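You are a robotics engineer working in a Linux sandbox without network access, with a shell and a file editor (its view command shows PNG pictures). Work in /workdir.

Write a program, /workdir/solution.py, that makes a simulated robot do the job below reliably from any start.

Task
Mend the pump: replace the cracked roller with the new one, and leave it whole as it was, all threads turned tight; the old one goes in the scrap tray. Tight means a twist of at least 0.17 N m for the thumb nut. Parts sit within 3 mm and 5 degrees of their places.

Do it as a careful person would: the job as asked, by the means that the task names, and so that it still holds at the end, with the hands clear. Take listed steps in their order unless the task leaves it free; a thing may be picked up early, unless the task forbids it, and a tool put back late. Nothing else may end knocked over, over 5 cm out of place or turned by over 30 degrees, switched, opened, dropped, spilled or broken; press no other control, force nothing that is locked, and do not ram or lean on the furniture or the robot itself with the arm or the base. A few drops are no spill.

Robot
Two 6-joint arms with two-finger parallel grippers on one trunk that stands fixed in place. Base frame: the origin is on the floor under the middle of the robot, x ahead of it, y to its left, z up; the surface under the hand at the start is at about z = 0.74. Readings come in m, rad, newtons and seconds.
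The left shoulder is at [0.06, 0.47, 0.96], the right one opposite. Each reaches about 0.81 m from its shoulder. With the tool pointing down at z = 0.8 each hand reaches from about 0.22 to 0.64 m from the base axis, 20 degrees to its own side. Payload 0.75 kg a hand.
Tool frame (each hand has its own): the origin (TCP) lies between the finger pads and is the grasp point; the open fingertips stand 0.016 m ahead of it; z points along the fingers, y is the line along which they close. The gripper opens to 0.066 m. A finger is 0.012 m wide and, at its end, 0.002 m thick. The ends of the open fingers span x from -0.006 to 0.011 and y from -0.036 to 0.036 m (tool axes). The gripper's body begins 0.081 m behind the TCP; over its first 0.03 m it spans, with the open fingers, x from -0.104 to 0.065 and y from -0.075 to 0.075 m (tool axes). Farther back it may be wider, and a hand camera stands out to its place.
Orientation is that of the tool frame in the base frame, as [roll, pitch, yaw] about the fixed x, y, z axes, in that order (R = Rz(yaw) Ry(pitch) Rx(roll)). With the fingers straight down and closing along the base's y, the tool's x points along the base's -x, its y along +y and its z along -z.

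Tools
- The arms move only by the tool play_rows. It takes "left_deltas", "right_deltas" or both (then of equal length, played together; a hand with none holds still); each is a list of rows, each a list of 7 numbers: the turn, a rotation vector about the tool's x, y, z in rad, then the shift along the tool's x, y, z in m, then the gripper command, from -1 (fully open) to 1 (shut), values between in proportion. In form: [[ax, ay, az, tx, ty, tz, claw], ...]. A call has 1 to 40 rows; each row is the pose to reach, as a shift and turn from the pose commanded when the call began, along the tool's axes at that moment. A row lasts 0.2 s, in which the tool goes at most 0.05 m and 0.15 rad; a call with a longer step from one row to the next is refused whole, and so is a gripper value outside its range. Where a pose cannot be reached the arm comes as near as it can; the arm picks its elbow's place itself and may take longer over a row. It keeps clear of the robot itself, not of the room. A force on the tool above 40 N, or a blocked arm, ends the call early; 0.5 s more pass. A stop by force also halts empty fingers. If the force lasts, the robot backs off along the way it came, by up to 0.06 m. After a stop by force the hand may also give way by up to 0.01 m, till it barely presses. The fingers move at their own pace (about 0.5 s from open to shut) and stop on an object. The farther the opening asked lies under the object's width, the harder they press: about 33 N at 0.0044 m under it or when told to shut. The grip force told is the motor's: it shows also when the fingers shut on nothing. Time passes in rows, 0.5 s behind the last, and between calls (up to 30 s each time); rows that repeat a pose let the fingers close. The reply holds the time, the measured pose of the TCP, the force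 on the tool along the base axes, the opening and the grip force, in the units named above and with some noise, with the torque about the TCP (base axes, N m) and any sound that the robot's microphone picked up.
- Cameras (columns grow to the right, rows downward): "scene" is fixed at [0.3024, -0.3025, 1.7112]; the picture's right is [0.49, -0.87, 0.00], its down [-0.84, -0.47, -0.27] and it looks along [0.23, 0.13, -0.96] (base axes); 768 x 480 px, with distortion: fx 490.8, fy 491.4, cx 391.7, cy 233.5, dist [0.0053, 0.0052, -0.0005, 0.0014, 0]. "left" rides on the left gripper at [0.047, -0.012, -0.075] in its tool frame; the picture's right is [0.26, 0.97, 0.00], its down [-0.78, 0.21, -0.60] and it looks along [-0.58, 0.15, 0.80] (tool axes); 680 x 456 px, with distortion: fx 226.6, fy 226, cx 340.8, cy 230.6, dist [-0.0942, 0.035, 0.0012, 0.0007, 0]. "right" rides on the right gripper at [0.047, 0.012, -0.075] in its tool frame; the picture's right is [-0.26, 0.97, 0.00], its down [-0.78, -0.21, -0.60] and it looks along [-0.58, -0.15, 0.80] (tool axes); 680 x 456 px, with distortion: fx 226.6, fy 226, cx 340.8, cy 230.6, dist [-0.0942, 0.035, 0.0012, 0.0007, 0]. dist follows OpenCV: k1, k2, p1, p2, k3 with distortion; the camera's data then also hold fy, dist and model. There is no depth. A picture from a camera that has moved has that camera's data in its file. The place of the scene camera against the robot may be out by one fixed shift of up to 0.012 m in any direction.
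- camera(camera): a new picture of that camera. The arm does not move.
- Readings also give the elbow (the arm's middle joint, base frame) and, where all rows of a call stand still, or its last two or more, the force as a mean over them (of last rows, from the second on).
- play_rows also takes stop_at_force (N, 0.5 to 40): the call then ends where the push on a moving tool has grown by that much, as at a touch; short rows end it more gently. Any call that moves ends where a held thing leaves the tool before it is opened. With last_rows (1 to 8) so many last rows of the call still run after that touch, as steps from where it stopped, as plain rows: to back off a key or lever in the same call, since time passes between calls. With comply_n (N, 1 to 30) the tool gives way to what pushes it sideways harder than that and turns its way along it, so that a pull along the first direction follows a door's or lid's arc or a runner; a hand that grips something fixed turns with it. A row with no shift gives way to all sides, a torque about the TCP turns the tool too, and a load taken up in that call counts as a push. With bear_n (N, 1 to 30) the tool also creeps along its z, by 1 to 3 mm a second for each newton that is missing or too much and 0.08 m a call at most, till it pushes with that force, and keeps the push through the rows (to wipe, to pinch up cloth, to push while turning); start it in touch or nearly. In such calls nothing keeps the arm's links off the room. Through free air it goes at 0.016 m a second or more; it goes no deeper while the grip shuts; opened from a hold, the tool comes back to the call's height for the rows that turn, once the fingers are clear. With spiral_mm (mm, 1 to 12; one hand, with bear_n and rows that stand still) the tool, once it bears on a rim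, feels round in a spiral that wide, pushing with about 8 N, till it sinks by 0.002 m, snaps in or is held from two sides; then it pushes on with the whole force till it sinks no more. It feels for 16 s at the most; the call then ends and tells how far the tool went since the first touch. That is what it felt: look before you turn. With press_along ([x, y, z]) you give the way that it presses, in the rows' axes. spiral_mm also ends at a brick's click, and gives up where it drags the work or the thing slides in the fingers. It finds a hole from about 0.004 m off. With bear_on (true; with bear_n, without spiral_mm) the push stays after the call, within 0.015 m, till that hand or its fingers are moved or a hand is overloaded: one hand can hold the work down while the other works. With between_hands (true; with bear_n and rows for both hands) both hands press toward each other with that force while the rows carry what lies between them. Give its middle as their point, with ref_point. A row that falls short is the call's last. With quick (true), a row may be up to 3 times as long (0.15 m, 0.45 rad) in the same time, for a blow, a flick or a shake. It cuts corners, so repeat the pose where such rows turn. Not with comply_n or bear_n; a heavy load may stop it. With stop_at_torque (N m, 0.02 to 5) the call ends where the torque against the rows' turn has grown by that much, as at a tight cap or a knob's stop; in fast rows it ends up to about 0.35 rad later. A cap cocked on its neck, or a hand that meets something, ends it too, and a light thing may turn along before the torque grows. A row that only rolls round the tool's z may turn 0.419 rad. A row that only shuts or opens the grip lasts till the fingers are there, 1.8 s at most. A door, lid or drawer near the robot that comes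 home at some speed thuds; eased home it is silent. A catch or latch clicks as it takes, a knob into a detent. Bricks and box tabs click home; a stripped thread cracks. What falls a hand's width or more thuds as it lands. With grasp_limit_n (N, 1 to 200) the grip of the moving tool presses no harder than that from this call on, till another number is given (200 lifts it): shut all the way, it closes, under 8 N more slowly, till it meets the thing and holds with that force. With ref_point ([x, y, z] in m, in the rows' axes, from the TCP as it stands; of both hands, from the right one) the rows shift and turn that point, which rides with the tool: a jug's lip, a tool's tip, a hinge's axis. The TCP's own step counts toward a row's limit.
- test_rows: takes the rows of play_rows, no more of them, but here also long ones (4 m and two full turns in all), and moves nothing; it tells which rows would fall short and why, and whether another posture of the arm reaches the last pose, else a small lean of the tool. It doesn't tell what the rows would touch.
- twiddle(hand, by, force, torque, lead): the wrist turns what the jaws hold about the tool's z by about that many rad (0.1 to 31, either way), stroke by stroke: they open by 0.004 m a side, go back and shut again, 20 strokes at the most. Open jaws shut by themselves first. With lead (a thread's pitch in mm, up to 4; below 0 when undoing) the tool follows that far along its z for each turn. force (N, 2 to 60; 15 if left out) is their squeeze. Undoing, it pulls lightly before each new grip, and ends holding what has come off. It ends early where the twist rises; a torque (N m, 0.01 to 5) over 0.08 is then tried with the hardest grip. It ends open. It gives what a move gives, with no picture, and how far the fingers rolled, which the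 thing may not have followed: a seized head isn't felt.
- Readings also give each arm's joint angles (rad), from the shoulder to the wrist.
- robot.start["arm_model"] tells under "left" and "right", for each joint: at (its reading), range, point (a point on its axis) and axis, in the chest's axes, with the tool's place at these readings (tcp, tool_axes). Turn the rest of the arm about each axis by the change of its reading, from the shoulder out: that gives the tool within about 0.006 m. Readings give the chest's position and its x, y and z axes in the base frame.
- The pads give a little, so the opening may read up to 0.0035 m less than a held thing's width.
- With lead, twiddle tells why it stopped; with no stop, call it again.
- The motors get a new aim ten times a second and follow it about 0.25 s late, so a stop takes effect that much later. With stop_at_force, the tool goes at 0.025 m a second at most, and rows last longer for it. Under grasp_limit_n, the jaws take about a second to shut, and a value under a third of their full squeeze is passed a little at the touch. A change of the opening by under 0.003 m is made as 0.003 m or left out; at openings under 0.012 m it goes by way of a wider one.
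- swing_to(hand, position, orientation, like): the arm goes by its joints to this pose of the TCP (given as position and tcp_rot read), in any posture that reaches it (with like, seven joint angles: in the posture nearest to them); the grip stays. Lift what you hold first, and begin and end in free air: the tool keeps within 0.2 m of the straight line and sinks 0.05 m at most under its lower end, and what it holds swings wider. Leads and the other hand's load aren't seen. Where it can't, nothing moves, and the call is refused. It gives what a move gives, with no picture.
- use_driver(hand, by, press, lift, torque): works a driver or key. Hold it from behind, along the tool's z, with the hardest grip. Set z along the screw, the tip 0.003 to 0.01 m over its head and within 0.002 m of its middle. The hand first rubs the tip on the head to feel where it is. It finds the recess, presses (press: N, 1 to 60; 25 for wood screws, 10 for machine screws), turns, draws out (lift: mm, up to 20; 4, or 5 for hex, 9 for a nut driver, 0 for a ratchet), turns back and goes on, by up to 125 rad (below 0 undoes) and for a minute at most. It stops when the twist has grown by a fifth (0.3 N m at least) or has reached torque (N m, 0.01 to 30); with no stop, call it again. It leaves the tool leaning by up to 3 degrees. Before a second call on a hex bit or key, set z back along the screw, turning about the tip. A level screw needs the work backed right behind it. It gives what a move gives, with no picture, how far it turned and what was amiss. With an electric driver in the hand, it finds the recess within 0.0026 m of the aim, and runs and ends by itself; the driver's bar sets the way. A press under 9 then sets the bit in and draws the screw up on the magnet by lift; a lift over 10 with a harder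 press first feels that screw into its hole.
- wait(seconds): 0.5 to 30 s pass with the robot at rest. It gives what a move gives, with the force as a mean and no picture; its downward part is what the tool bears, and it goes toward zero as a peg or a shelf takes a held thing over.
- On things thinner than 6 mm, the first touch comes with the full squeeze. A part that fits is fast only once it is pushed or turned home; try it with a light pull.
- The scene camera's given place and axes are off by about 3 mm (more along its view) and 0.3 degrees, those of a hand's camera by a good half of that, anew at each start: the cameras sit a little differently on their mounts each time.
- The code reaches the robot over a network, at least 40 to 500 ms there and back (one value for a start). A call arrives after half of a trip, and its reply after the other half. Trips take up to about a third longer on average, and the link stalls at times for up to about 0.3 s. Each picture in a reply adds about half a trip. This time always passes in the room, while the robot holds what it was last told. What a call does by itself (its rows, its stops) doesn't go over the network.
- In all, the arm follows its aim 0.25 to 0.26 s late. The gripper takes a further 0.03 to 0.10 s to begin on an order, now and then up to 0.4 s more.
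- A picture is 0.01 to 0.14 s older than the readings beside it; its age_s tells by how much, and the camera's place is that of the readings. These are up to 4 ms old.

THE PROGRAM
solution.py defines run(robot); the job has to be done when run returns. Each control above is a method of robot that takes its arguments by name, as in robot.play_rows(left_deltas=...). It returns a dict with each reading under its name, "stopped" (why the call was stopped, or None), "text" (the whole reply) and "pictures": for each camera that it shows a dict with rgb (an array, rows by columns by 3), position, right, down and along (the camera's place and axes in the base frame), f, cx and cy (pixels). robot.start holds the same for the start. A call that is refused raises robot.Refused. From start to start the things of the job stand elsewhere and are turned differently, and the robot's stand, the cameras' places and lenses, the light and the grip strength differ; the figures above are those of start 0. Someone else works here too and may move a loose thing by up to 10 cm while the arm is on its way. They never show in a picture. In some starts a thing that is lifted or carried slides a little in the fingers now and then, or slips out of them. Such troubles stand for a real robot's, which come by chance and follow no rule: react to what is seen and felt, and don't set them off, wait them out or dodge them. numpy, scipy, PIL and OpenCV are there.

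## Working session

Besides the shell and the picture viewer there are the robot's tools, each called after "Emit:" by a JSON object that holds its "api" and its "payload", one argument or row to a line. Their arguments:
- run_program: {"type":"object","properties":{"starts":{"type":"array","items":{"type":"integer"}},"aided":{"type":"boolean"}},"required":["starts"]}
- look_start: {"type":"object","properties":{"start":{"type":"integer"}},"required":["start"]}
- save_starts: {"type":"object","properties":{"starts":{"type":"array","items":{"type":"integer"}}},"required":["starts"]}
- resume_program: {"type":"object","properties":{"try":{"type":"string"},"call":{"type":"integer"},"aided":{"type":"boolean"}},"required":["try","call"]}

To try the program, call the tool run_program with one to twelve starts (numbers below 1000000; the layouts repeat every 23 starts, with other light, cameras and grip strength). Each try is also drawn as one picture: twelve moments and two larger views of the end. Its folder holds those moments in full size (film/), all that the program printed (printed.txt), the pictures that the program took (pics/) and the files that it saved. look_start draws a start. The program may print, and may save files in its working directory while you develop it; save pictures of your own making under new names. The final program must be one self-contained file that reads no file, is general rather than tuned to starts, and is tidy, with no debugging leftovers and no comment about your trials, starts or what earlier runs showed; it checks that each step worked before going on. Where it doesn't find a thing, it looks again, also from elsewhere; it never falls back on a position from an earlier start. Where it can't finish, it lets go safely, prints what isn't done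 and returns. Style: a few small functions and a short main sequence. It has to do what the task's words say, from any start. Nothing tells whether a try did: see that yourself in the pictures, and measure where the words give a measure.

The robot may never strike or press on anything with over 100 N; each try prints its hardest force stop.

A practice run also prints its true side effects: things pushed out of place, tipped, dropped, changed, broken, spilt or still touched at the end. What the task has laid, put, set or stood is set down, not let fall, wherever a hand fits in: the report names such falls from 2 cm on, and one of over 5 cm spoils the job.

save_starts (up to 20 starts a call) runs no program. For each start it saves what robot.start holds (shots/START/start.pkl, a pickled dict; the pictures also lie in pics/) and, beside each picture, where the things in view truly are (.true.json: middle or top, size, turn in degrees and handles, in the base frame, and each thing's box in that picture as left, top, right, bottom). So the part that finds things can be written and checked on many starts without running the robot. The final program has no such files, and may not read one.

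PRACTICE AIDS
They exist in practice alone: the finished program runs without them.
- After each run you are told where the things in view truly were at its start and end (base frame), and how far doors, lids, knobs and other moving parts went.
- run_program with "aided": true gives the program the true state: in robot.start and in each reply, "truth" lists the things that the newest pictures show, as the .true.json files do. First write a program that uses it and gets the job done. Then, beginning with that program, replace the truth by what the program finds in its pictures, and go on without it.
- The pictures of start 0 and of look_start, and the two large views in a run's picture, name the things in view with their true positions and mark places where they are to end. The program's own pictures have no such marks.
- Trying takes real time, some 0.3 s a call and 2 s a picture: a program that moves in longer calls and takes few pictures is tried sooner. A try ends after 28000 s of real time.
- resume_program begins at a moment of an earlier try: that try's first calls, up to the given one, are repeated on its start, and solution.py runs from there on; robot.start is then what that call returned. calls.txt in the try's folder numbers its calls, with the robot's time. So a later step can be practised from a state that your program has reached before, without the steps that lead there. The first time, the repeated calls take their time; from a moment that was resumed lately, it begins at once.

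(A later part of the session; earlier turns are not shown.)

```bash
cd /workdir && cat src/d_hand.py
```

```text
# ---------------------------------------------------------------- the arms

class Hand:
    """One arm. Its pose is that of the fingertips, with the errors of the readings learnt from views of the pump."""

    JOINTS = [0, 1, 3, 4, 5, 6]
    TIPS = shift(z=0.013)  # from the TCP
    WRIST, REACH = 0.213, 0.59  # the wrist's distance from the fingertips, and at most from the shoulder

    def __init__(self, robot, side):
        self.robot, self.side, self.sign = robot, side, 1 if side == "left" else -1
        model, chest = robot.start["arm_model"][side], np.array(robot.start["chest position"])
        self.zero, self.limits, points, axes = (np.array(model[key])[self.JOINTS] for key in ("at", "range", "point", "axis"))
        self.points, self.axes = points + chest, unit(axes)
        self.tool = frame(Rotation.from_matrix(np.transpose(model["tool_axes"])).as_matrix(), model["tcp"] + chest) @ self.TIPS
        self.errors = np.zeros(18)  # of the base, the joints and the tool
        self.doubt = np.diag(np.square([.012, .012, .002, .003, .003, .015] + [.01, .005, .007, .03, .03, .03]
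                                       + [.001] * 3 + [.004] * 3))
        self.lag = np.array([[-.002, -.045, -.010, -.0015, -.0025, -.003], [.003, -.006, -.004, .0025, .004, .004]])
        self.read(robot.start)
        self.aim, self.width = self.chain(self.q)[0], OPEN
        self.mount = inv(self.aim) @ View(robot.start["pictures"][side]).pose

    def chain(self, q):
        """Pose and Jacobian at these joint angles, as the robot reckons them."""
        pose, axes, points = np.eye(4), [], []
        for axis, point, spin in zip(self.axes, self.points, rot(self.axes * (q - self.zero)[:, None])):
            axes.append(pose[:3, :3] @ axis)
            points.append(apply(pose, point))
            pose = pose @ frame(spin, point - spin @ point)
        pose = pose @ self.tool
        return pose, np.c_[np.cross(axes, pose[:3, 3] - np.array(points)), axes].T

    def true_chain(self, q):
        pose, jacobian = self.chain(q + self.errors[6:12])
        return moved(np.eye(4), self.errors[:6]) @ pose @ moved(np.eye(4), self.errors[12:]), jacobian

    def solve(self, chain, pose, q, joints=1, axes=1):
        for _ in range(40):
            reached, jacobian = chain(q)
            jacobian = (jacobian.T * axes).T * joints
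            step = np.linalg.solve(jacobian.T @ jacobian + 1e-6 * np.eye(6), jacobian.T @ gap(pose, reached))
            q = np.clip(q + step / max(1, abs(step).max() / 0.3), self.limits[:, 0] + 0.02, self.limits[:, 1] - 0.02)
            if abs(step).max() < 1e-5:
                break
        return q

    def angles(self, pose):
        heading = self.heading(pose)
        roll = wrap(heading - bearing(pose[:, 1]) + np.pi / 2)
        return self.solve(self.true_chain, pose, np.array([-self.sign * heading, 0.4, 1.4, 0, 1.2, -self.sign * roll]))

    def offset(self, q, way, yaw=0.0):
        """Joint angles a little way from q. Waist and elbow stay put, as they are too coarse for fine work."""
        pose = moved(self.true_chain(q)[0], np.r_[way, 0, 0, yaw])
        return self.solve(self.true_chain, pose, q, [0, 1, 0, 1, 1, 1], [1, 1, 1, 0, 0, 1])

    @property
    def pose(self):
        return self.true_chain(self.q)[0]

    def heading(self, pose):
        return bearing(pose[:3, 3] - self.points[1])

    def leaned(self, pose):
        """The pose, leaned as far as the arm needs to reach it."""
        for _ in range(100):
            back = apply(moved(np.eye(4), self.errors[:6]), self.points[1]) - apply(pose, -UP * self.WRIST)
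            if norm(back) < self.REACH:
                break
            pose = moved(pose, np.r_[0, 0, 0, 0.01 * unit(np.cross(back, pose[:3, 2]))])
        return pose

    def learn(self, pose, spread):
        """Kalman step on the reading errors, from a pose that the camera measured."""
        reckoned, jacobian = self.true_chain(self.q)
        effect = np.c_[carry(frame(place=-reckoned[:3, 3])), jacobian, carry(frame(reckoned[:3, :3]))]
        self.doubt += np.diag(np.square([2e-4] * 3 + [0] * 3 + [5e-4] * 3 + [2e-3] * 3 + [0] * 6))
        gain = self.doubt @ effect.T @ inv(effect @ self.doubt @ effect.T + spread)
        self.errors += gain @ gap(pose, reckoned)
        self.doubt -= gain @ effect @ self.doubt

    def read(self, reply):
        get = lambda name: np.array(reply[f"{self.side}_{name}"])
        told = frame(Rotation.from_euler("xyz", get("tcp_rot")).as_matrix(), get("position")) @ self.TIPS
        q = get("joint angles")[self.JOINTS]
        pose, jacobian = self.chain(q)
        weighted = jacobian.T * [100, 100, 100, 1, 1, 1]
        self.q = q + np.linalg.solve(weighted @ jacobian + np.eye(6), weighted @ gap(told, pose))
        self.opening, self.twist = float(get("opening")), -get("moment") @ told[:3, 2]
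        self.reply, self.force, self.moment = reply, get("ft_force"), get("moment")  # DBG

    def look(self):
        view = View(self.robot.camera(camera=self.side)["pictures"][self.side])
        view.pose = self.pose @ self.mount
        return view

    def fingers(self):
        return placed(finger_shape(self.opening), self.pose, used=False)

    def swing(self, pose):
        """Go to a pose that is told in full, so that the aim is known from here on."""
        tcp = pose @ inv(self.TIPS)
        angles = Rotation.from_matrix(tcp[:3, :3]).as_euler("xyz")
        self.read(self.robot.swing_to(hand=self.side, position=tcp[:3, 3].tolist(), orientation=angles.tolist()))
        self.aim = pose

    def play(self, rows, **options):
        """Play rows of turn, shift and opening. Gives the reason if they were cut short."""
        rows = np.array(rows, float)
        self.aim = self.aim @ inv(self.TIPS) @ frame(rot(rows[-1, :3]), rows[-1, 3:6]) @ self.TIPS
        self.width, rows[:, 6] = rows[-1, 6], 1 - 2 * rows[:, 6] / OPEN
        reply = self.robot.play_rows(**{f"{self.side}_deltas": rows.tolist()}, **options)
        self.read(reply)
        if reply["stopped"] or "out of reach" in reply["text"]:
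            self.aim = self.chain(self.q)[0]
            return reply["stopped"] or "out of reach"

    def go(self, *stations, speed=0.12, free=True):
        """Go through joint angles. Each joint's aim leads by what its friction holds back, which is learnt in free air."""
        q, aims = self.q, []
        lead = self.solve(self.chain, self.aim, q) - q
        for station in stations:
            way = station - q
            pace = np.array([self.chain(q + share * way)[1] @ way for share in (0, 0.5, 1)])
            count = int(max(norm(pace[:, :3], axis=1).max() / (0.2 * speed), norm(pace[:, 3:], axis=1).max() / 0.09)) + 1
            for _ in range(count):
                q = q + way / count
                lead += (np.where(way > 0, self.lag[1], self.lag[0]) - lead) * np.minimum(abs(way) / count / 0.002, 1)
                aims.append(self.chain(q + lead)[0])
        lead[1] = self.lag[:, 1].mean()  # else the shoulder creeps on
        aims += [aims[-1], aims[-1], self.chain(q + lead)[0]]
        for first in range(0, len(aims), 40):
            steps = [self.TIPS @ inv(self.aim) @ aim @ inv(self.TIPS) for aim in aims[first:first + 40]]
            if stopped := self.play([[*rotvec(step), *step[:3, 3], self.width] for step in steps]):
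                raise Trouble(stopped)
        MOVES.append((self.side, q, way, lead, self.q, free, speed))  # DBG
        if free and abs(way[1]) > 0.002:
            self.lag[int(way[1] > 0), 1] += np.clip(0.6 * (q - self.q)[1], -0.008, 0.008)

    def slide(self, way, yaw=0.0, free=True):
        self.go(self.offset(self.q, way, yaw), speed=0.04, free=free)

    def settle(self, pose, tolerance=0.0007):
        """Close in on a pose near by."""
        for _ in range(6):
            miss = gap(pose, self.pose)
            print('    miss', mm(miss))  # DBG
            miss[2] *= abs(miss[2]) > 0.0015
            if not miss[2] and norm(miss[:2]) < tolerance and abs(miss[5]) < 12 * tolerance:
                break
            self.slide(miss[:3], miss[5])

    def grip(self, width, force=200):
        self.play([[0] * 6 + [width]] * 2, grasp_limit_n=force)

    def roll(self, *legs, **options):
        """Roll the wrist alone; a leg is the fingers' opening and the angle to roll to."""
        start = last = -self.sign * self.solve(self.chain, self.aim, self.q)[5]
        rows = []
        for width, end in legs:
            rows += [[0, 0, angle - start, 0, 0, 0, width] for angle in np.linspace(last, end, int(abs(end - last) / 0.41) + 2)]
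            last = end
        return self.play(rows, **options)
```

```bash
cd /workdir && cat src/e_job.py src/dbg.py e12.py e9.py mock.py
```

```text
# ---------------------------------------------------------------- the job

TRAVEL = 0.93


class Part:
    """A loose part. Its origin is the middle of its foot; the fingertips take it `hold` above that."""

    def __init__(self, name, shape, seat, hold, width, play, rise):
        self.name, self.shape, self.seat = name, shape, shift(seat[0] / 1000, 0, seat[1] / 1000)
        self.hold, self.width, self.play, self.rise = hold, width, play, rise
        self.pose, self.held = None, None


def above(hand, pose):
    return hand.angles(hand.leaned(shift(z=TRAVEL - pose[2, 3]) @ pose))


def grasp(hand, part, pose):
    """The tool's pose in the frame of a part that stands at `pose`."""
    off = wrap(hand.heading(pose) - bearing(pose[:, 0]), np.pi)
    yaw = hand.heading(pose) - off + np.clip(off, -part.play, part.play)
    tool = hand.leaned(shift(*apply(pose, UP * part.hold)) @ downward(yaw))
    return inv(pose) @ tool @ shift(z=0.003 - 0.008 * tilt(tool))


class Job:
    def __init__(self, robot):
        self.robot = robot
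        self.left, self.right = self.hands = Hand(robot, "left"), Hand(robot, "right")
        self.nuts = [Part("thumb nut", NUT, (way * STUD_X, 111), 0.011, 0.025, 2, 0.012) for way in (1, -1)]
        self.cover = Part("cover", [], (0, 75), 0.044, 0.012, 0, 0.017)
        self.bridge = Part("bridge", BRIDGE, (0, 94.4), 0.007, 0.016, 0, 0.012)
        self.old, self.good, self.new = (Part(name, ROLLER, (way * PIN_X, 66), 0.020, 0.022, 0.6, 0.04)
                                         for name, way in (("cracked roller", 1), ("good roller", -1), ("new roller", 1)))
        self.mounted = [self.good, self.old, self.bridge, self.cover, *self.nuts]
        self.pump = None

    def park(self, hand):
        hand.swing(shift(0.33, 0.36 * hand.sign, 0.96) @ downward(-0.4 * hand.sign))

    def calibrate(self, hand):
        view, shape = hand.look(), finger_shape(hand.opening)
        pose, quality, _ = view.fit(shape, view.search(shape, hand.pose, [], 0.006, 0.001), [], [.005] * 3 + [1e-4] * 3)
        hand.mount = inv(pose) @ view.pose

    def scene(self, hand, but=None):
        """What may hide things from the hand's camera."""
        shape = hand.fingers()
        for part in (*self.nuts, self.bridge, self.old, self.new):
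            if part is not but and part.held is not None:
                shape += placed(part.shape, hand.pose @ inv(part.held), 30, False)
        return shape

    def sight(self, hand, coarse=False, tag=''):
        """Look at the pump, and learn from it where the hand truly is."""
        view, others, pose = hand.look(), self.scene(hand), self.pump
        shape = HOUSING + sum((placed(part.shape, part.seat, 5 + 3 * k, False) for k, part in enumerate(self.mounted)), [])
        if coarse:
            pose = view.search(shape, pose, others, .035, .002, (-.08, -.04, 0, .04, .08))
        pose, quality, information = view.fit(shape, pose, others, [.01] * 3 + [.05] * 3)
        measured = self.pump @ inv(pose) @ hand.pose
        lever = carry(shift(*-measured[:3, 3]) @ self.pump)
        print('  sight', mm(gap(measured, hand.pose)), round(quality, 2))  # DBG
        if tag: show(view, placed(shape, pose) + others, tag)  # DBG
        hand.learn(measured, 4 * lever @ inv(information) @ lever.T + np.diag([1e-8] * 3 + [1e-6] * 3))
        view.pose = hand.pose @ hand.mount
        return view

    def measure(self, hand, part, view, pose, slack, tag=''):
        others = self.scene(hand, part)
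        found, quality, _ = view.fit(part.shape, pose, others, slack)
        print('  measure', part.name, mm(gap(found, pose)), round(quality, 2))  # DBG
        if tag: show(view, placed(part.shape, found) + others, tag)  # DBG
        LOG.append((tag, part.name, view, found, others, self.pump, hand.pose))  # DBG
        return found, quality

    def stroke(self, hand, pose, rise, way, force, **options):
        """Give a nut that stands `rise` above its seat most of a turn; `pose` is the grasp at the seat."""
        hand.roll((0.035, -2.8 * way))
        pose = shift(z=rise) @ pose @ turn(z=bearing((inv(pose) @ hand.pose)[:, 0]))
        *aside, depth = (inv(pose) @ hand.pose)[:3, 3]
        if norm(aside) > 0.002 or not -0.002 < depth < rise + 0.004 - 0.007 * tilt(pose):
            hand.settle(pose @ shift(z=np.clip(depth, 0, rise)), 0.0012)
        stopped = hand.roll((0, 2.8 * way), grasp_limit_n=force, **options)
        state(hand, 'stroke')  # DBG
        if hand.opening < 0.018:
            raise Trouble("the fingers lost the nut")
        return stopped

    def hover(self, hand, pose, height=0.025):
        q = hand.angles(pose)
        hand.go(above(hand, hand.pose), above(hand, pose), hand.offset(q, UP * (height + 0.02)), hand.offset(q, UP * height))

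    def unscrew(self, hand, nut):
        seat = self.pump @ nut.seat
        pose = seat @ grasp(hand, nut, seat)
        hand.width = 0.037
        self.hover(hand, pose)
        self.sight(hand)
        hand.settle(pose)
        for k in range(8):
            self.stroke(hand, pose, min(k * 0.0009, 0.006), -1, 20 if k == 0 else 9)
        hand.roll((0.037, 0))
        nut.pose = shift(z=0.006) @ seat

    def pick(self, hand, part, held):
        pose = part.pose @ held
        hand.settle(pose, 0.001)
        hand.grip(0)
        state(hand, 'gripped')  # DBG
        part.held = inv(part.pose) @ hand.pose
        if part in self.mounted:
            self.mounted.remove(part)
        hand.slide(UP * (part.rise + 0.008), free=False)
        state(hand, 'lifted'); print(mm(gap(hand.pose, pose)))  # DBG

    def put(self, hand, part, pose):
        tool = pose @ part.held
        self.hover(hand, tool, 0.015)
        if part.shape: self.measure(hand, part, hand.look(), hand.pose @ inv(part.held), [.003] * 3 + [.1] * 3, 'inhand')
        else: LOG.append(('inhand', part.name, hand.look(), hand.pose @ inv(part.held), hand.fingers(), self.pump, hand.pose))
        print(mm(gap(hand.pose @ inv(part.held), np.eye(4)))); truth(self.robot, [part.name])  # DBG
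        hand.slide(UP * (tool[2, 3] - hand.pose[2, 3] - 0.003), free=False)
        state(hand, 'down'); print(mm(gap(hand.pose, tool)))  # DBG
        part.pose, part.held = hand.pose @ inv(part.held), None
        hand.grip(part.width + 0.014)
        hand.slide(UP * 0.03)
        if part.shape: part.pose = self.measure(hand, part, hand.look(), part.pose, [.003] * 3 + [.1] * 3, 'put')[0]
        else: LOG.append(('put', part.name, hand.look(), part.pose, hand.fingers(), self.pump, hand.pose))
        print(mm(gap(part.pose, np.eye(4)))); truth(self.robot, [part.name, 'hous'])  # DBG
import pickle
np.set_printoptions(suppress=True,linewidth=200,precision=4)
_N=[0]
def mm(e): return str(np.round(np.array(e[:3])*1e3,1))+str(np.round(np.degrees(e[3:]),1))
def show(view,shape,tag,k=2):
    im=(255*(np.clip(cv2.resize(view.image[...,::-1],None,fx=k,fy=k,interpolation=cv2.INTER_CUBIC),0,255)/255.)**0.7).astype(np.uint8)
    if shape:
        for p in (view.pixels(flat(view.outline(shape)[0]))+.5)*k-.5: cv2.circle(im,tuple(np.rint(p).astype(int)),1,(0,255,0),-1)
    _N[0]+=1
    if tag: cv2.imwrite(f'd{_N[0]:03d}_{tag}.jpg',im)
    return im
def truth(robot,names=None):
    r=robot.camera(camera='scene')
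    for o in r.get('truth',[]):
        if 'centre' in o and (names is None or any(n in o['name'] for n in names)): print('   T',o['name'],o['centre'],o['yaw'],o['tilt'],end=';')
    print()
def extra(r): return [l for l in r['text'].split('\n') if not l.startswith(('left_','right_','chest'))]
def state(h,tag=''): print(tag,'t',h.reply['clock'],'p',np.round(h.pose[:3,3]*1e3,1),'op',h.opening,'F',h.force,'M',h.moment,'gf',h.reply[h.side+'_finger_force'],[l for l in extra(h.reply)[1:] if 'joints allow' not in l])
def heading(h,p): return bearing(np.array(p[:2])-h.points[1][:2])
def pump_truth(t):
    T={o['name']:o for o in t}; c=T['pump cover']['centre']
    return shift(c[0],c[1],0.74)@turn(z=np.radians(T['pump cover']['yaw']))
class Counting:
    def __init__(s,robot,n=0): s._r,s.n,s.start,s.Refused=robot,n,robot.start,robot.Refused
    def __getattr__(s,name):
        f=getattr(s._r,name)
        def call(**kw):
            r=f(**kw); s.n+=1; s.last=r
            return r
        return call
LOG=[]
MOVES=[]
import io
class _P(pickle.Pickler):
    def persistent_id(s,o):
        if isinstance(o,Counting): return 'robot'
        if isinstance(o,type) and o.__name__ in ('Job','Hand','Part','View'): return o.__name__
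class _U(pickle.Unpickler):
    def persistent_load(s,i): return s.robot if i=='robot' else globals()[i]
def dump(o,path):
    with open(path,'wb') as f: _P(f).dump(o)
def load(path,robot=None):
    u=_U(open(path,'rb')); u.robot=robot; return u.load()
def checkpoint(job,name):
    dump((job,job.robot.n),f'ck_{name}.pkl')
    print('== CHECKPOINT',name,'call',job.robot.n,'t',job.robot.last.get('clock'))
    dump(LOG,'log.pkl'); dump(MOVES,'moves.pkl')
def restore(robot,path):
    r=Counting(robot); job,r.n=load(path,r); r.last=robot.start
    return job
def facing(hand,held,x,y,z=TABLE):
    p=shift(x,y,z); return p@turn(z=hand.heading(p)-bearing(-held[:,0]))
def run(robot):
    job=restore(robot,'/workdir/runs/015_start4/ck_loose0.pkl'); job.robot.n=72; h=job.right; W=job.pump
    job.mounted.remove(job.nuts[0]); job.nuts[0].pose=shift(.4013,-.3901,.74)
    h.play([[0,0,0,0,0,-z,.036] for z in (.02,.04,.06)]); h.swing(shift(.46,-.14,.92)@downward(.7))
    for nut,xy in zip(job.nuts[1:],[(.40,-.45)]):
        job.unscrew(h,nut); truth(job.robot,['nut','hous']); checkpoint(job,'loose%d'%job.nuts.index(nut))
        job.pick(h,nut,grasp(h,nut,W@nut.seat))
        job.measure(h,nut,job.sight(h),h.pose@inv(nut.held),[.003]*3+[.1]*3,'lifted')
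        job.put(h,nut,facing(h,nut.held,*xy))
    checkpoint(job,'nuts')
    for part,xy in [(job.cover,(.25,-.08)),(job.bridge,(.47,-.48)),(job.old,(.48,-.38))]:
        part.pose=W@part.seat; held=grasp(h,part,part.pose)
        h.width=part.width+.012; job.hover(h,part.pose@held); v=job.sight(h,tag='over'); LOG.append(('over',part.name,v,part.pose,h.fingers(),W,h.pose))
        job.pick(h,part,held); v=job.sight(h,tag='lifted'); LOG.append(('lifted',part.name,v,h.pose@inv(part.held),h.fingers(),W,h.pose))
        job.put(h,part,facing(h,part.held,*xy)); checkpoint(job,part.name[:5])
    for yaw in (0,.8,-.8):
        job.hover(h,shift(*W[:2,3],.855)@downward(h.heading(W)+yaw)@shift(.01)); v=job.sight(h,tag='open'); LOG.append(('open','',v,W,h.fingers(),W,h.pose))
    checkpoint(job,'open')
def facing(hand,held,x,y,z=TABLE):
    p=shift(x,y,z); return p@turn(z=hand.heading(p)-bearing(-held[:,0]))
def run(robot):
    job=Job(Counting(robot)); h=job.right
    W=job.pump=pump_truth(robot.start['truth'])
    job.park(job.left); job.park(h); job.calibrate(h)
    h.go(above(h,W@downward(h.heading(W)-bearing(W[:,0]))@shift(.04))); job.sight(h,True,'first')
    for nut,xy in zip(job.nuts,[(.40,-.39),(.40,-.45)]):
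        job.unscrew(h,nut); truth(job.robot,['nut','hous']); checkpoint(job,'loose%d'%job.nuts.index(nut))
        job.pick(h,nut,grasp(h,nut,W@nut.seat))
        job.measure(h,nut,job.sight(h),h.pose@inv(nut.held),[.003]*3+[.1]*3,'lifted')
        job.put(h,nut,facing(h,nut.held,*xy))
    checkpoint(job,'nuts')
    for part,xy in [(job.cover,(.25,-.08)),(job.bridge,(.47,-.48)),(job.old,(.48,-.38))]:
        part.pose=W@part.seat; held=grasp(h,part,part.pose)
        h.width=part.width+.012; job.hover(h,part.pose@held); v=job.sight(h,tag='over'); LOG.append(('over',part.name,v,part.pose,h.fingers(),W,h.pose))
        job.pick(h,part,held); v=job.sight(h,tag='lifted'); LOG.append(('lifted',part.name,v,h.pose@inv(part.held),h.fingers(),W,h.pose))
        job.put(h,part,facing(h,part.held,*xy)); checkpoint(job,part.name[:5])
    for yaw in (0,.8,-.8):
        job.hover(h,shift(*W[:2,3],.855)@downward(h.heading(W)+yaw)@shift(.01)); v=job.sight(h,tag='open'); LOG.append(('open','',v,W,h.fingers(),W,h.pose))
    checkpoint(job,'open')
import sys,runpy,pickle,json,glob,os,numpy as np
from scipy.spatial.transform import Rotation
s=sys.argv[1] if len(sys.argv)>1 else '4'
G=runpy.run_path('/workdir/solution.py')
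class Robot:
    class Refused(Exception): pass
    def __init__(r):
        r.start=pickle.load(open(f'/workdir/shots/{s}/start.pkl','rb'))
        r.start['truth']=sum((json.load(open(f))['things'] for f in glob.glob(f'/workdir/shots/{s}/pics/*.true.json')),[])
        r.H={k:G['Hand'](r,k) for k in ('left','right')}; r.rep={k:v for k,v in r.start.items() if k!='pictures'}; r.rep.update(stopped=None,text='')
    def camera(r,camera): return dict(pictures=r.start['pictures'],truth=r.start['truth'])
    def swing_to(r,hand,position,orientation):
        h=r.H[hand]; h.aim=G['frame'](Rotation.from_euler('xyz',orientation).as_matrix(),position)@h.TIPS
        return r.play_rows(**{hand+'_deltas':[[0]*6+[-1]]})
    def play_rows(r,**kw):
        for k,h in r.H.items():
            rows=kw.get(k+'_deltas')
            if rows is None: continue
            assert 1<=len(rows)<=40,len(rows)
            last=np.eye(4)
            for row in rows:
                S=G['frame'](G['rot'](row[:3]),row[3:6]); d=np.linalg.inv(last)@S; last=S; w=G['rotvec'](d)
                assert np.linalg.norm(d[:3,3])<=.05 and (np.linalg.norm(w)<=.15 or np.linalg.norm(w[:2])+np.linalg.norm(d[:3,3])<1e-6 and abs(w[2])<=.419),(w,d[:3,3])
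                assert -1<=row[6]<=1
                h.q=h.solve(h.chain,h.aim@np.linalg.inv(h.TIPS)@S@h.TIPS,h.q)
            h.aim=h.aim@np.linalg.inv(h.TIPS)@S@h.TIPS
            r.rep.update({k+'_position':(h.aim@np.linalg.inv(h.TIPS))[:3,3],k+'_tcp_rot':Rotation.from_matrix(h.aim[:3,:3]).as_euler('xyz'),k+'_joint angles':np.insert(h.q,2,0),k+'_opening':max(.02,(1-row[6])*.033),'clock':r.rep['clock']+.2*len(rows)+1})
        return dict(r.rep)
os.makedirs('/tmp/mock',exist_ok=True); os.chdir('/tmp/mock')
G['run'](Robot())
```

View /workdir/start0/pics/000_scene.png

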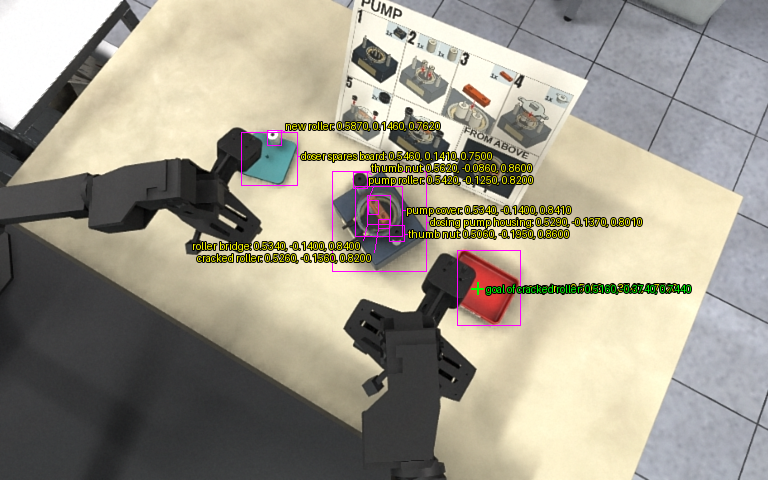

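```bash
cd /workdir && ls runs/020_start4 runs/020_start4/* | head -120; cat runs/020_start4/calls.txt | tail -100 | cut -c1-170; cat mont.py; cat e13.py
```

```text
runs/020_start4/calls.txt
runs/020_start4/ck_bridg.pkl
runs/020_start4/ck_cover.pkl
runs/020_start4/ck_crack.pkl
runs/020_start4/ck_loose1.pkl
runs/020_start4/ck_nuts.pkl
runs/020_start4/ck_open.pkl
runs/020_start4/d001_lifted.jpg
runs/020_start4/d002_inhand.jpg
runs/020_start4/d003_put.jpg
runs/020_start4/d004_over.jpg
runs/020_start4/d005_lifted.jpg
runs/020_start4/d006_over.jpg
runs/020_start4/d007_lifted.jpg
runs/020_start4/d008_inhand.jpg
runs/020_start4/d009_put.jpg
runs/020_start4/d010_over.jpg
runs/020_start4/d011_lifted.jpg
runs/020_start4/d012_inhand.jpg
runs/020_start4/d013_put.jpg
runs/020_start4/d014_open.jpg
runs/020_start4/d015_open.jpg
runs/020_start4/d016_open.jpg
runs/020_start4/film.png
runs/020_start4/log.pkl
runs/020_start4/moves.pkl
runs/020_start4/printed.txt
runs/020_start4/solution.py

runs/020_start4:
calls.txt
ck_bridg.pkl
ck_cover.pkl
ck_crack.pkl
ck_loose1.pkl
ck_nuts.pkl
ck_open.pkl
d001_lifted.jpg
d002_inhand.jpg
d003_put.jpg
d004_over.jpg
d005_lifted.jpg
d006_over.jpg
d007_lifted.jpg
d008_inhand.jpg
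d009_put.jpg
d010_over.jpg
d011_lifted.jpg
d012_inhand.jpg
d013_put.jpg
d014_open.jpg
d015_open.jpg
d016_open.jpg
film
film.png
log.pkl
moves.pkl
pics
printed.txt
solution.py

runs/020_start4/film:
00_144s.png
01_161s.png
02_179s.png
03_206s.png
04_232s.png
05_245s.png
06_270s.png
07_277s.png
08_296s.png
09_323s.png
10_330s.png
11_348s.png

runs/020_start4/pics:
095_right.json
095_right.png
126_scene.json
126_scene.png
130_right.json
130_right.png
133_right.json
133_right.png
134_scene.json
134_scene.png
138_right.json
138_right.png
139_scene.json
139_scene.png
141_right.json
141_right.png
145_right.json
145_right.png
148_right.json
148_right.png
149_scene.json
149_scene.png
153_right.json
153_right.png
154_scene.json
154_scene.png
156_right.json
156_right.png
160_right.json
160_right.png
163_right.json
163_right.png
164_scene.json
164_scene.png
168_right.json
168_right.png
169_scene.json
169_scene.png
171_right.json
171_right.png
175_right.json
175_right.png
178_right.json
178_right.png
60 132.4 s camera
61 134.0 s play_rows
62 135.0 s play_rows
63 135.9 s play_rows
64 136.8 s play_rows
65 137.7 s play_rows
66 138.7 s play_rows
67 139.8 s play_rows
68 140.9 s play_rows
69 141.8 s play_rows
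70 142.8 s play_rows
71 143.7 s play_rows
72 144.6 s play_rows
73 146.0 s play_rows
74 147.7 s swing_to
75 150.7 s play_rows
76 150.9 s camera
77 153.1 s play_rows
78 154.6 s play_rows
79 156.9 s play_rows
80 161.2 s play_rows
81 165.5 s play_rows
82 167.0 s play_rows
83 168.6 s play_rows
84 170.1 s play_rows
85 174.4 s play_rows
86 179.2 s play_rows
87 183.7 s play_rows
88 187.6 s play_rows
89 192.1 s play_rows
90 196.8 s play_rows
91 201.4 s play_rows
92 206.2 s play_rows
93 210.7 s play_rows
94 215.0 s play_rows
95 219.8 s play_rows
96 224.6 s play_rows
97 229.2 s play_rows
98 232.2 s play_rows
99 232.4 s camera
100 234.1 s play_rows
101 235.4 s play_rows
102 237.4 s play_rows
103 237.6 s camera
104 244.7 s play_rows
105 244.9 s camera
106 245.3 s camera
107 247.4 s play_rows
108 248.5 s play_rows
109 250.7 s play_rows
110 250.9 s camera
111 251.4 s camera
112 257.9 s play_rows
113 258.1 s camera
114 260.5 s play_rows
115 261.8 s play_rows
116 263.9 s play_rows
117 264.2 s camera
118 269.6 s play_rows
119 269.8 s camera
120 270.2 s camera
121 272.2 s play_rows
122 274.4 s play_rows
123 276.5 s play_rows
124 276.8 s camera
125 277.1 s camera
126 282.4 s play_rows
127 282.6 s camera
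128 284.9 s play_rows
129 286.2 s play_rows
130 288.2 s play_rows
131 288.4 s camera
132 295.6 s play_rows
133 295.8 s camera
134 296.3 s camera
135 298.3 s play_rows
136 300.5 s play_rows
137 302.6 s play_rows
138 302.8 s camera
139 303.3 s camera
140 310.0 s play_rows
141 310.2 s camera
142 312.8 s play_rows
143 314.1 s play_rows
144 316.9 s play_rows
145 317.1 s camera
146 323.0 s play_rows
147 323.2 s camera
148 323.7 s camera
149 325.7 s play_rows
150 327.7 s play_rows
151 329.8 s play_rows
152 330.0 s camera
153 330.4 s camera
154 336.2 s play_rows
155 336.4 s camera
156 341.0 s play_rows
157 341.2 s camera
158 347.6 s play_rows
159 347.8 s camera
import sys,cv2,numpy as np
def montage(ims,cols,out,labels=None):
    h=max(i.shape[0] for i in ims); w=max(i.shape[1] for i in ims)
    rows=(len(ims)+cols-1)//cols
    M=np.zeros((rows*h,cols*w,3),np.uint8)
    for k,i in enumerate(ims):
        i=i.copy()
        if labels: cv2.putText(i,str(labels[k]),(3,14),0,0.5,(0,255,255),1)
        M[k//cols*h:k//cols*h+i.shape[0],k%cols*w:k%cols*w+i.shape[1]]=i
    cv2.imwrite(out,M)
if __name__=='__main__':
    montage([cv2.imread(f) for f in sys.argv[2:]],int(sys.argv[1]),'v/m.png',[f.split('/')[-1] for f in sys.argv[2:]])
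def run(robot):
    job=Job(Counting(robot)); h=job.right
    job.park(job.left); job.park(h)
    def rep(tag,T):
        a=h.solve(h.chain,h.aim,h.q)
        print(tag,h.reply['clock'],np.round((h.pose-T)[:3,3]*1e3,1),'q',np.round(h.reply['right_joint angles'],3),'lag',np.round((a-h.q)*1e3).astype(int),h.force[::2],[l for l in extra(h.reply)[1:] if 'joints allow' not in l] or '')
    for d in (0.575,0.55):
        T=shift(.06+d*np.cos(-.1),-.47+d*np.sin(-.1),.858)@downward(-.1)
        h.width=.036; job.hover(h,T); h.slide(gap(T,h.pose)[:3]); rep('start',T)
        for k in range(4):
            h.roll((.036,2.8),(.025,-2.8),grasp_limit_n=9); rep('both',T)
            h.slide(gap(T,h.pose)[:3]); rep(' fix',T)
        for a in (-1.4,0,1.4,2.8,1.4,0,-1.4,-2.8,2.8,-2.8):
            h.roll((.025,a)); rep(str(a),T)
        h.roll((.025,0))
```

View /workdir/runs/020_start4/film.png

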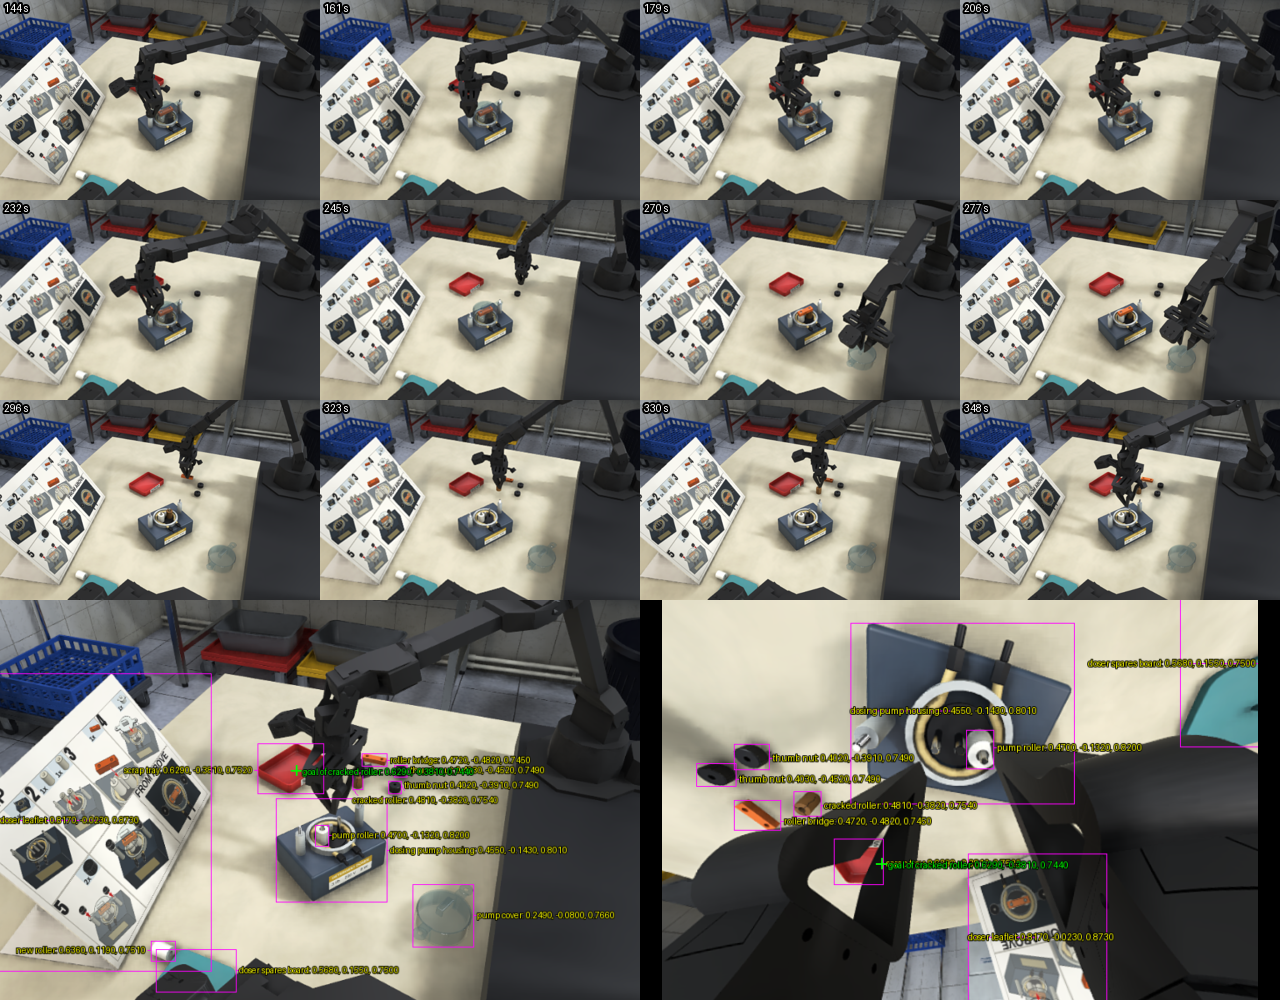

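```bash
cd /workdir && cat runs/020_start4/printed.txt | cut -c1-220 | tail -120; python mont.py 2 runs/020_start4/d005_lifted.jpg runs/020_start4/d007_lifted.jpg runs/020_start4/d011_lifted.jpg runs/020_start4/d014_open.jpg; python -c "
import cv2; im=cv2.imread('v/m.png'); cv2.imwrite('v/m.png',cv2.resize(im,None,fx=.65,fy=.65,interpolation=cv2.INTER_AREA))"
```

```text
  sight [ 0.1 -0.   0.5][ 0.3 -0.1  0.2] 0.99
    miss [  1.2  -0.2 -22.6][-0.8  0.8 -0. ]
    miss [0.3 0.7 1.1][ 0.4  0.  -0.1]
    miss [-0.5 -0.4  0.9][0.1 0.2 0.2]
stroke t 161.2 p [497.2 -95.4 860.8] op 0.0238 F [-8.3 -7.1 -0.6] M [ 0.2  -0.22 -0.06] gf 19.1 []
    miss [-1.6 -1.5 -2.2][-0.1  0.5  0. ]
    miss [2.9 2.  4.1][ 1.  -0.8  0.1]
    miss [-0.2  0.6  4.4][ 0.6  0.1 -0. ]
    miss [ 0.2 -0.9  0.9][ 0.2 -0.1 -0. ]
stroke t 174.4 p [496.1 -95.8 859.5] op 0.0242 F [8.8 7.3 2.1] M [ 0.15 -0.02 -0.04] gf 8.9 []
stroke t 183.7 p [495.2 -95.9 862. ] op 0.0246 F [-1.5 -0.2 -0.3] M [ 0.29 -0.07 -0.02] gf 9.0 []
stroke t 192.1 p [495.5 -96.  864.8] op 0.0246 F [-11.9  -9.6  -0.2] M [ 0.07  0.07 -0.04] gf 8.7 []
stroke t 201.4 p [495.8 -95.8 865.3] op 0.0242 F [-11.7  -8.2  -0.3] M [ 0.19 -0.09 -0.01] gf 9.7 []
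stroke t 210.7 p [495.9 -96.  864. ] op 0.0242 F [-9.9 -8.9  0.3] M [ 0.08  0.08 -0.04] gf 9.1 []
stroke t 219.8 p [496.4 -95.3 866.2] op 0.0242 F [5.6 5.  3.8] M [-0.07  0.07 -0.05] gf 8.8 []
stroke t 229.2 p [495.4 -96.3 863.4] op 0.0242 F [-3.5 -3.7 -0.2] M [-0.02  0.12 -0.04] gf 8.3 []
   T dosing pump housing [0.455, -0.143, 0.801] -126.0 0;   T thumb nut [0.496, -0.097, 0.866] -88.0 0;   T thumb nut [0.402, -0.391, 0.749] -120.0 0;
== CHECKPOINT loose1 call 99 t None
    miss [ 0.4 -0.1 -0.3][-0.   0.2 -1.7]
    miss [-0.1  0.1 -0.7][-0.   0.4  0. ]
gripped t 235.4 p [496.  -96.5 865.7] op 0.0234 F [-1.4 -1.3 -0.3] M [ 0.12 -0.04  0.01] gf 32.8 []
lifted t 237.4 p [495.4 -98.1 888.8] op 0.0234 F [-14.1 -11.1  -4.5] M [ 0.14 -0.23 -0.03] gf 33.1 []
[-0.6 -1.5 23.8][ 0.5 -1.2 -0. ]
  sight [-0.3 -0.1  1. ][ 0.1 -0.2  0.1] 0.99
  measure thumb nut [ 0.1 -0.   1. ][-0.8  1.6 -0.4] 1.0
  measure thumb nut [ 0.2 -0.1  0.9][0.1 1.5 0.2] 0.96
[ 402.6 -451.2  757.5][   1.    -0.1 -163.3]
   T thumb nut [0.403, -0.452, 0.767] -123.0 1;   T thumb nut [0.402, -0.391, 0.749] -120.0 0;
down t 247.4 p [ 402.4 -450.6  748. ] op 0.0234 F [-2.9  0.4 -0.4] M [ 0.06 -0.24  0.  ] gf 33.1 []
[ 2.4 -0.6 -0.7][ 0.  -0.7 -0.4]
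  measure thumb nut [ 0.3 -1.   0.9][-0.   1.8 -0.2] 1.0
[ 402.8 -451.6  740.2][  -1.6    0.2 -163.9]
   T dosing pump housing [0.455, -0.143, 0.801] -126.0 0;   T thumb nut [0.403, -0.452, 0.749] -122.0 0;   T thumb nut [0.402, -0.391, 0.749] -120.0 0;
== CHECKPOINT nuts call 111 t None
  sight [-0.4 -0.3 -0.4][-0.1 -0.1 -0. ] 0.97
    miss [  1.    0.1 -25.2][-1.   1.1 -0.2]
    miss [ 0.6  0.3 -0.3][ 0.  -0.  -0.2]
gripped t 261.8 p [ 459.2 -146.5  856.4] op 0.0109 F [-2.9 -2.   1. ] M [ 0.11 -0.12  0.01] gf 33.3 []
lifted t 263.9 p [ 458.4 -147.8  877.4] op 0.0109 F [10.9  8.5 -0.3] M [-0.25  0.17  0.01] gf 32.8 []
[-1.6 -1.8 21.4][ 0.3 -0.7  0.1]
  sight [-0.   0.3 -0.5][ 0. -0.  0.] 0.98
[250.1 -77.4 756.2][   0.5    0.4 -116.1]
   T pump cover [0.25, -0.078, 0.782] -116.0 0;
down t 272.2 p [248.1 -79.8 781.1] op 0.0109 F [3.4 7.8 6.9] M [-0.64  0.31 -0.01] gf 32.6 []
[-1.1  0.8 -0.3][ 0.2  0.1 -0. ]
[248.8 -79.  739.7][   0.1    0.3 -116.2]
   T dosing pump housing [0.455, -0.143, 0.801] -126.0 0;   T pump cover [0.249, -0.08, 0.766] -116.0 0;
== CHECKPOINT cover call 125 t None
  sight [-0.3 -0.5 -0.1][ 0.  -0.1 -0.1] 0.99
    miss [ -0.9   1.7 -21.9][-0.5  1.  -0.2]
    miss [ 0.3 -0.2 -0.5][-0.4 -0.1  0. ]
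gripped t 286.2 p [ 459.8 -145.7  838.9] op 0.0148 F [3.  3.1 0.4] M [-0.14  0.18  0.01] gf 33.2 []
lifted t 288.2 p [ 458.9 -146.6  855.8] op 0.0148 F [ 7.5  6.4 -1.4] M [-0.02  0.16 -0.02] gf 33.0 []
[-1.1 -0.6 17.4][ 0.7 -0.3 -0.1]
  sight [-0.2  0.1  0.2][ 0.1 -0.   0. ] 1.0
  measure bridge [-0.1  0.3  0.3][0.9 0.1 0. ] 0.97
[ 472.  -480.2  755.8][ -0.5  -0.2 178.7]
   T roller bridge [0.472, -0.481, 0.762] 179.0 1;
down t 298.3 p [ 471.5 -480.3  743.5] op 0.0148 F [ 3.2 -0.2  2.7] M [-0.08  0.51  0.01] gf 33.1 []
[ 1.4 -0.7 -1. ][-0.1 -0.2  0.3]
  measure bridge [-0.4 -0.1  0.1][-0.5  0.5 -0.2] 1.0
[ 471.  -480.8  739.1][  0.4   0.9 178.7]
   T dosing pump housing [0.455, -0.143, 0.801] -126.0 0;   T roller bridge [0.472, -0.482, 0.745] 179.0 0;
== CHECKPOINT bridg call 139 t None
  sight [ 0.2 -0.2  0. ][ 0. -0.  0.] 0.98
    miss [ -0.8  -0.7 -24.8][-0.9  1.2  0.1]
    miss [0.5 0.1 0.3][-0.   0.  -0.2]
gripped t 314.1 p [ 449.4 -160.   822.7] op 0.0207 F [ 4.3  1.7 -0.2] M [-0.12  0.18 -0.02] gf 33.2 []
lifted t 316.9 p [ 448.6 -159.9  867.8] op 0.0207 F [7.2 5.6 0.1] M [-0.1   0.17 -0.01] gf 33.0 []
[-1.3 -0.  44.8][ 1.4 -1.7  0.3]
  sight [ 0.2 -0.1  0.5][-0.  -0.1 -0. ] 0.98
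  measure cracked roller [0.1 0.  0.6][-0.  -2.4 -0.1] 0.84
[ 481.3 -380.5  757. ][   0.5    0.2 -152.8]
   T cracked roller [0.482, -0.382, 0.771] -153.0 1;
down t 325.7 p [ 480.9 -381.2  756.2] op 0.0207 F [-6.3 -0.6  5.7] M [-0.18  0.28  0.03] gf 32.6 []
[ 1.4 -1.3 -0.5][-0.  -0.1 -0.1]
  measure cracked roller [-0.6 -0.2  1.2][-0.4 -1.6 -0.3] 0.87
[ 480.9 -381.5  740.7][   2.2   -1.1 -153. ]
   T dosing pump housing [0.455, -0.143, 0.801] -126.0 0;   T cracked roller [0.481, -0.382, 0.754] -153.0 0;
== CHECKPOINT crack call 153 t None
  sight [-0.4  0.2 -0.1][ 0. -0. -0.] 0.96
  sight [ 0.5 -0.1  0. ][ 0.   0.3 -0. ] 0.95
  sight [ 0.6 -0.2 -0.3][ 0.1 -0.1  0. ] 0.98
== CHECKPOINT open call 159 t None
```

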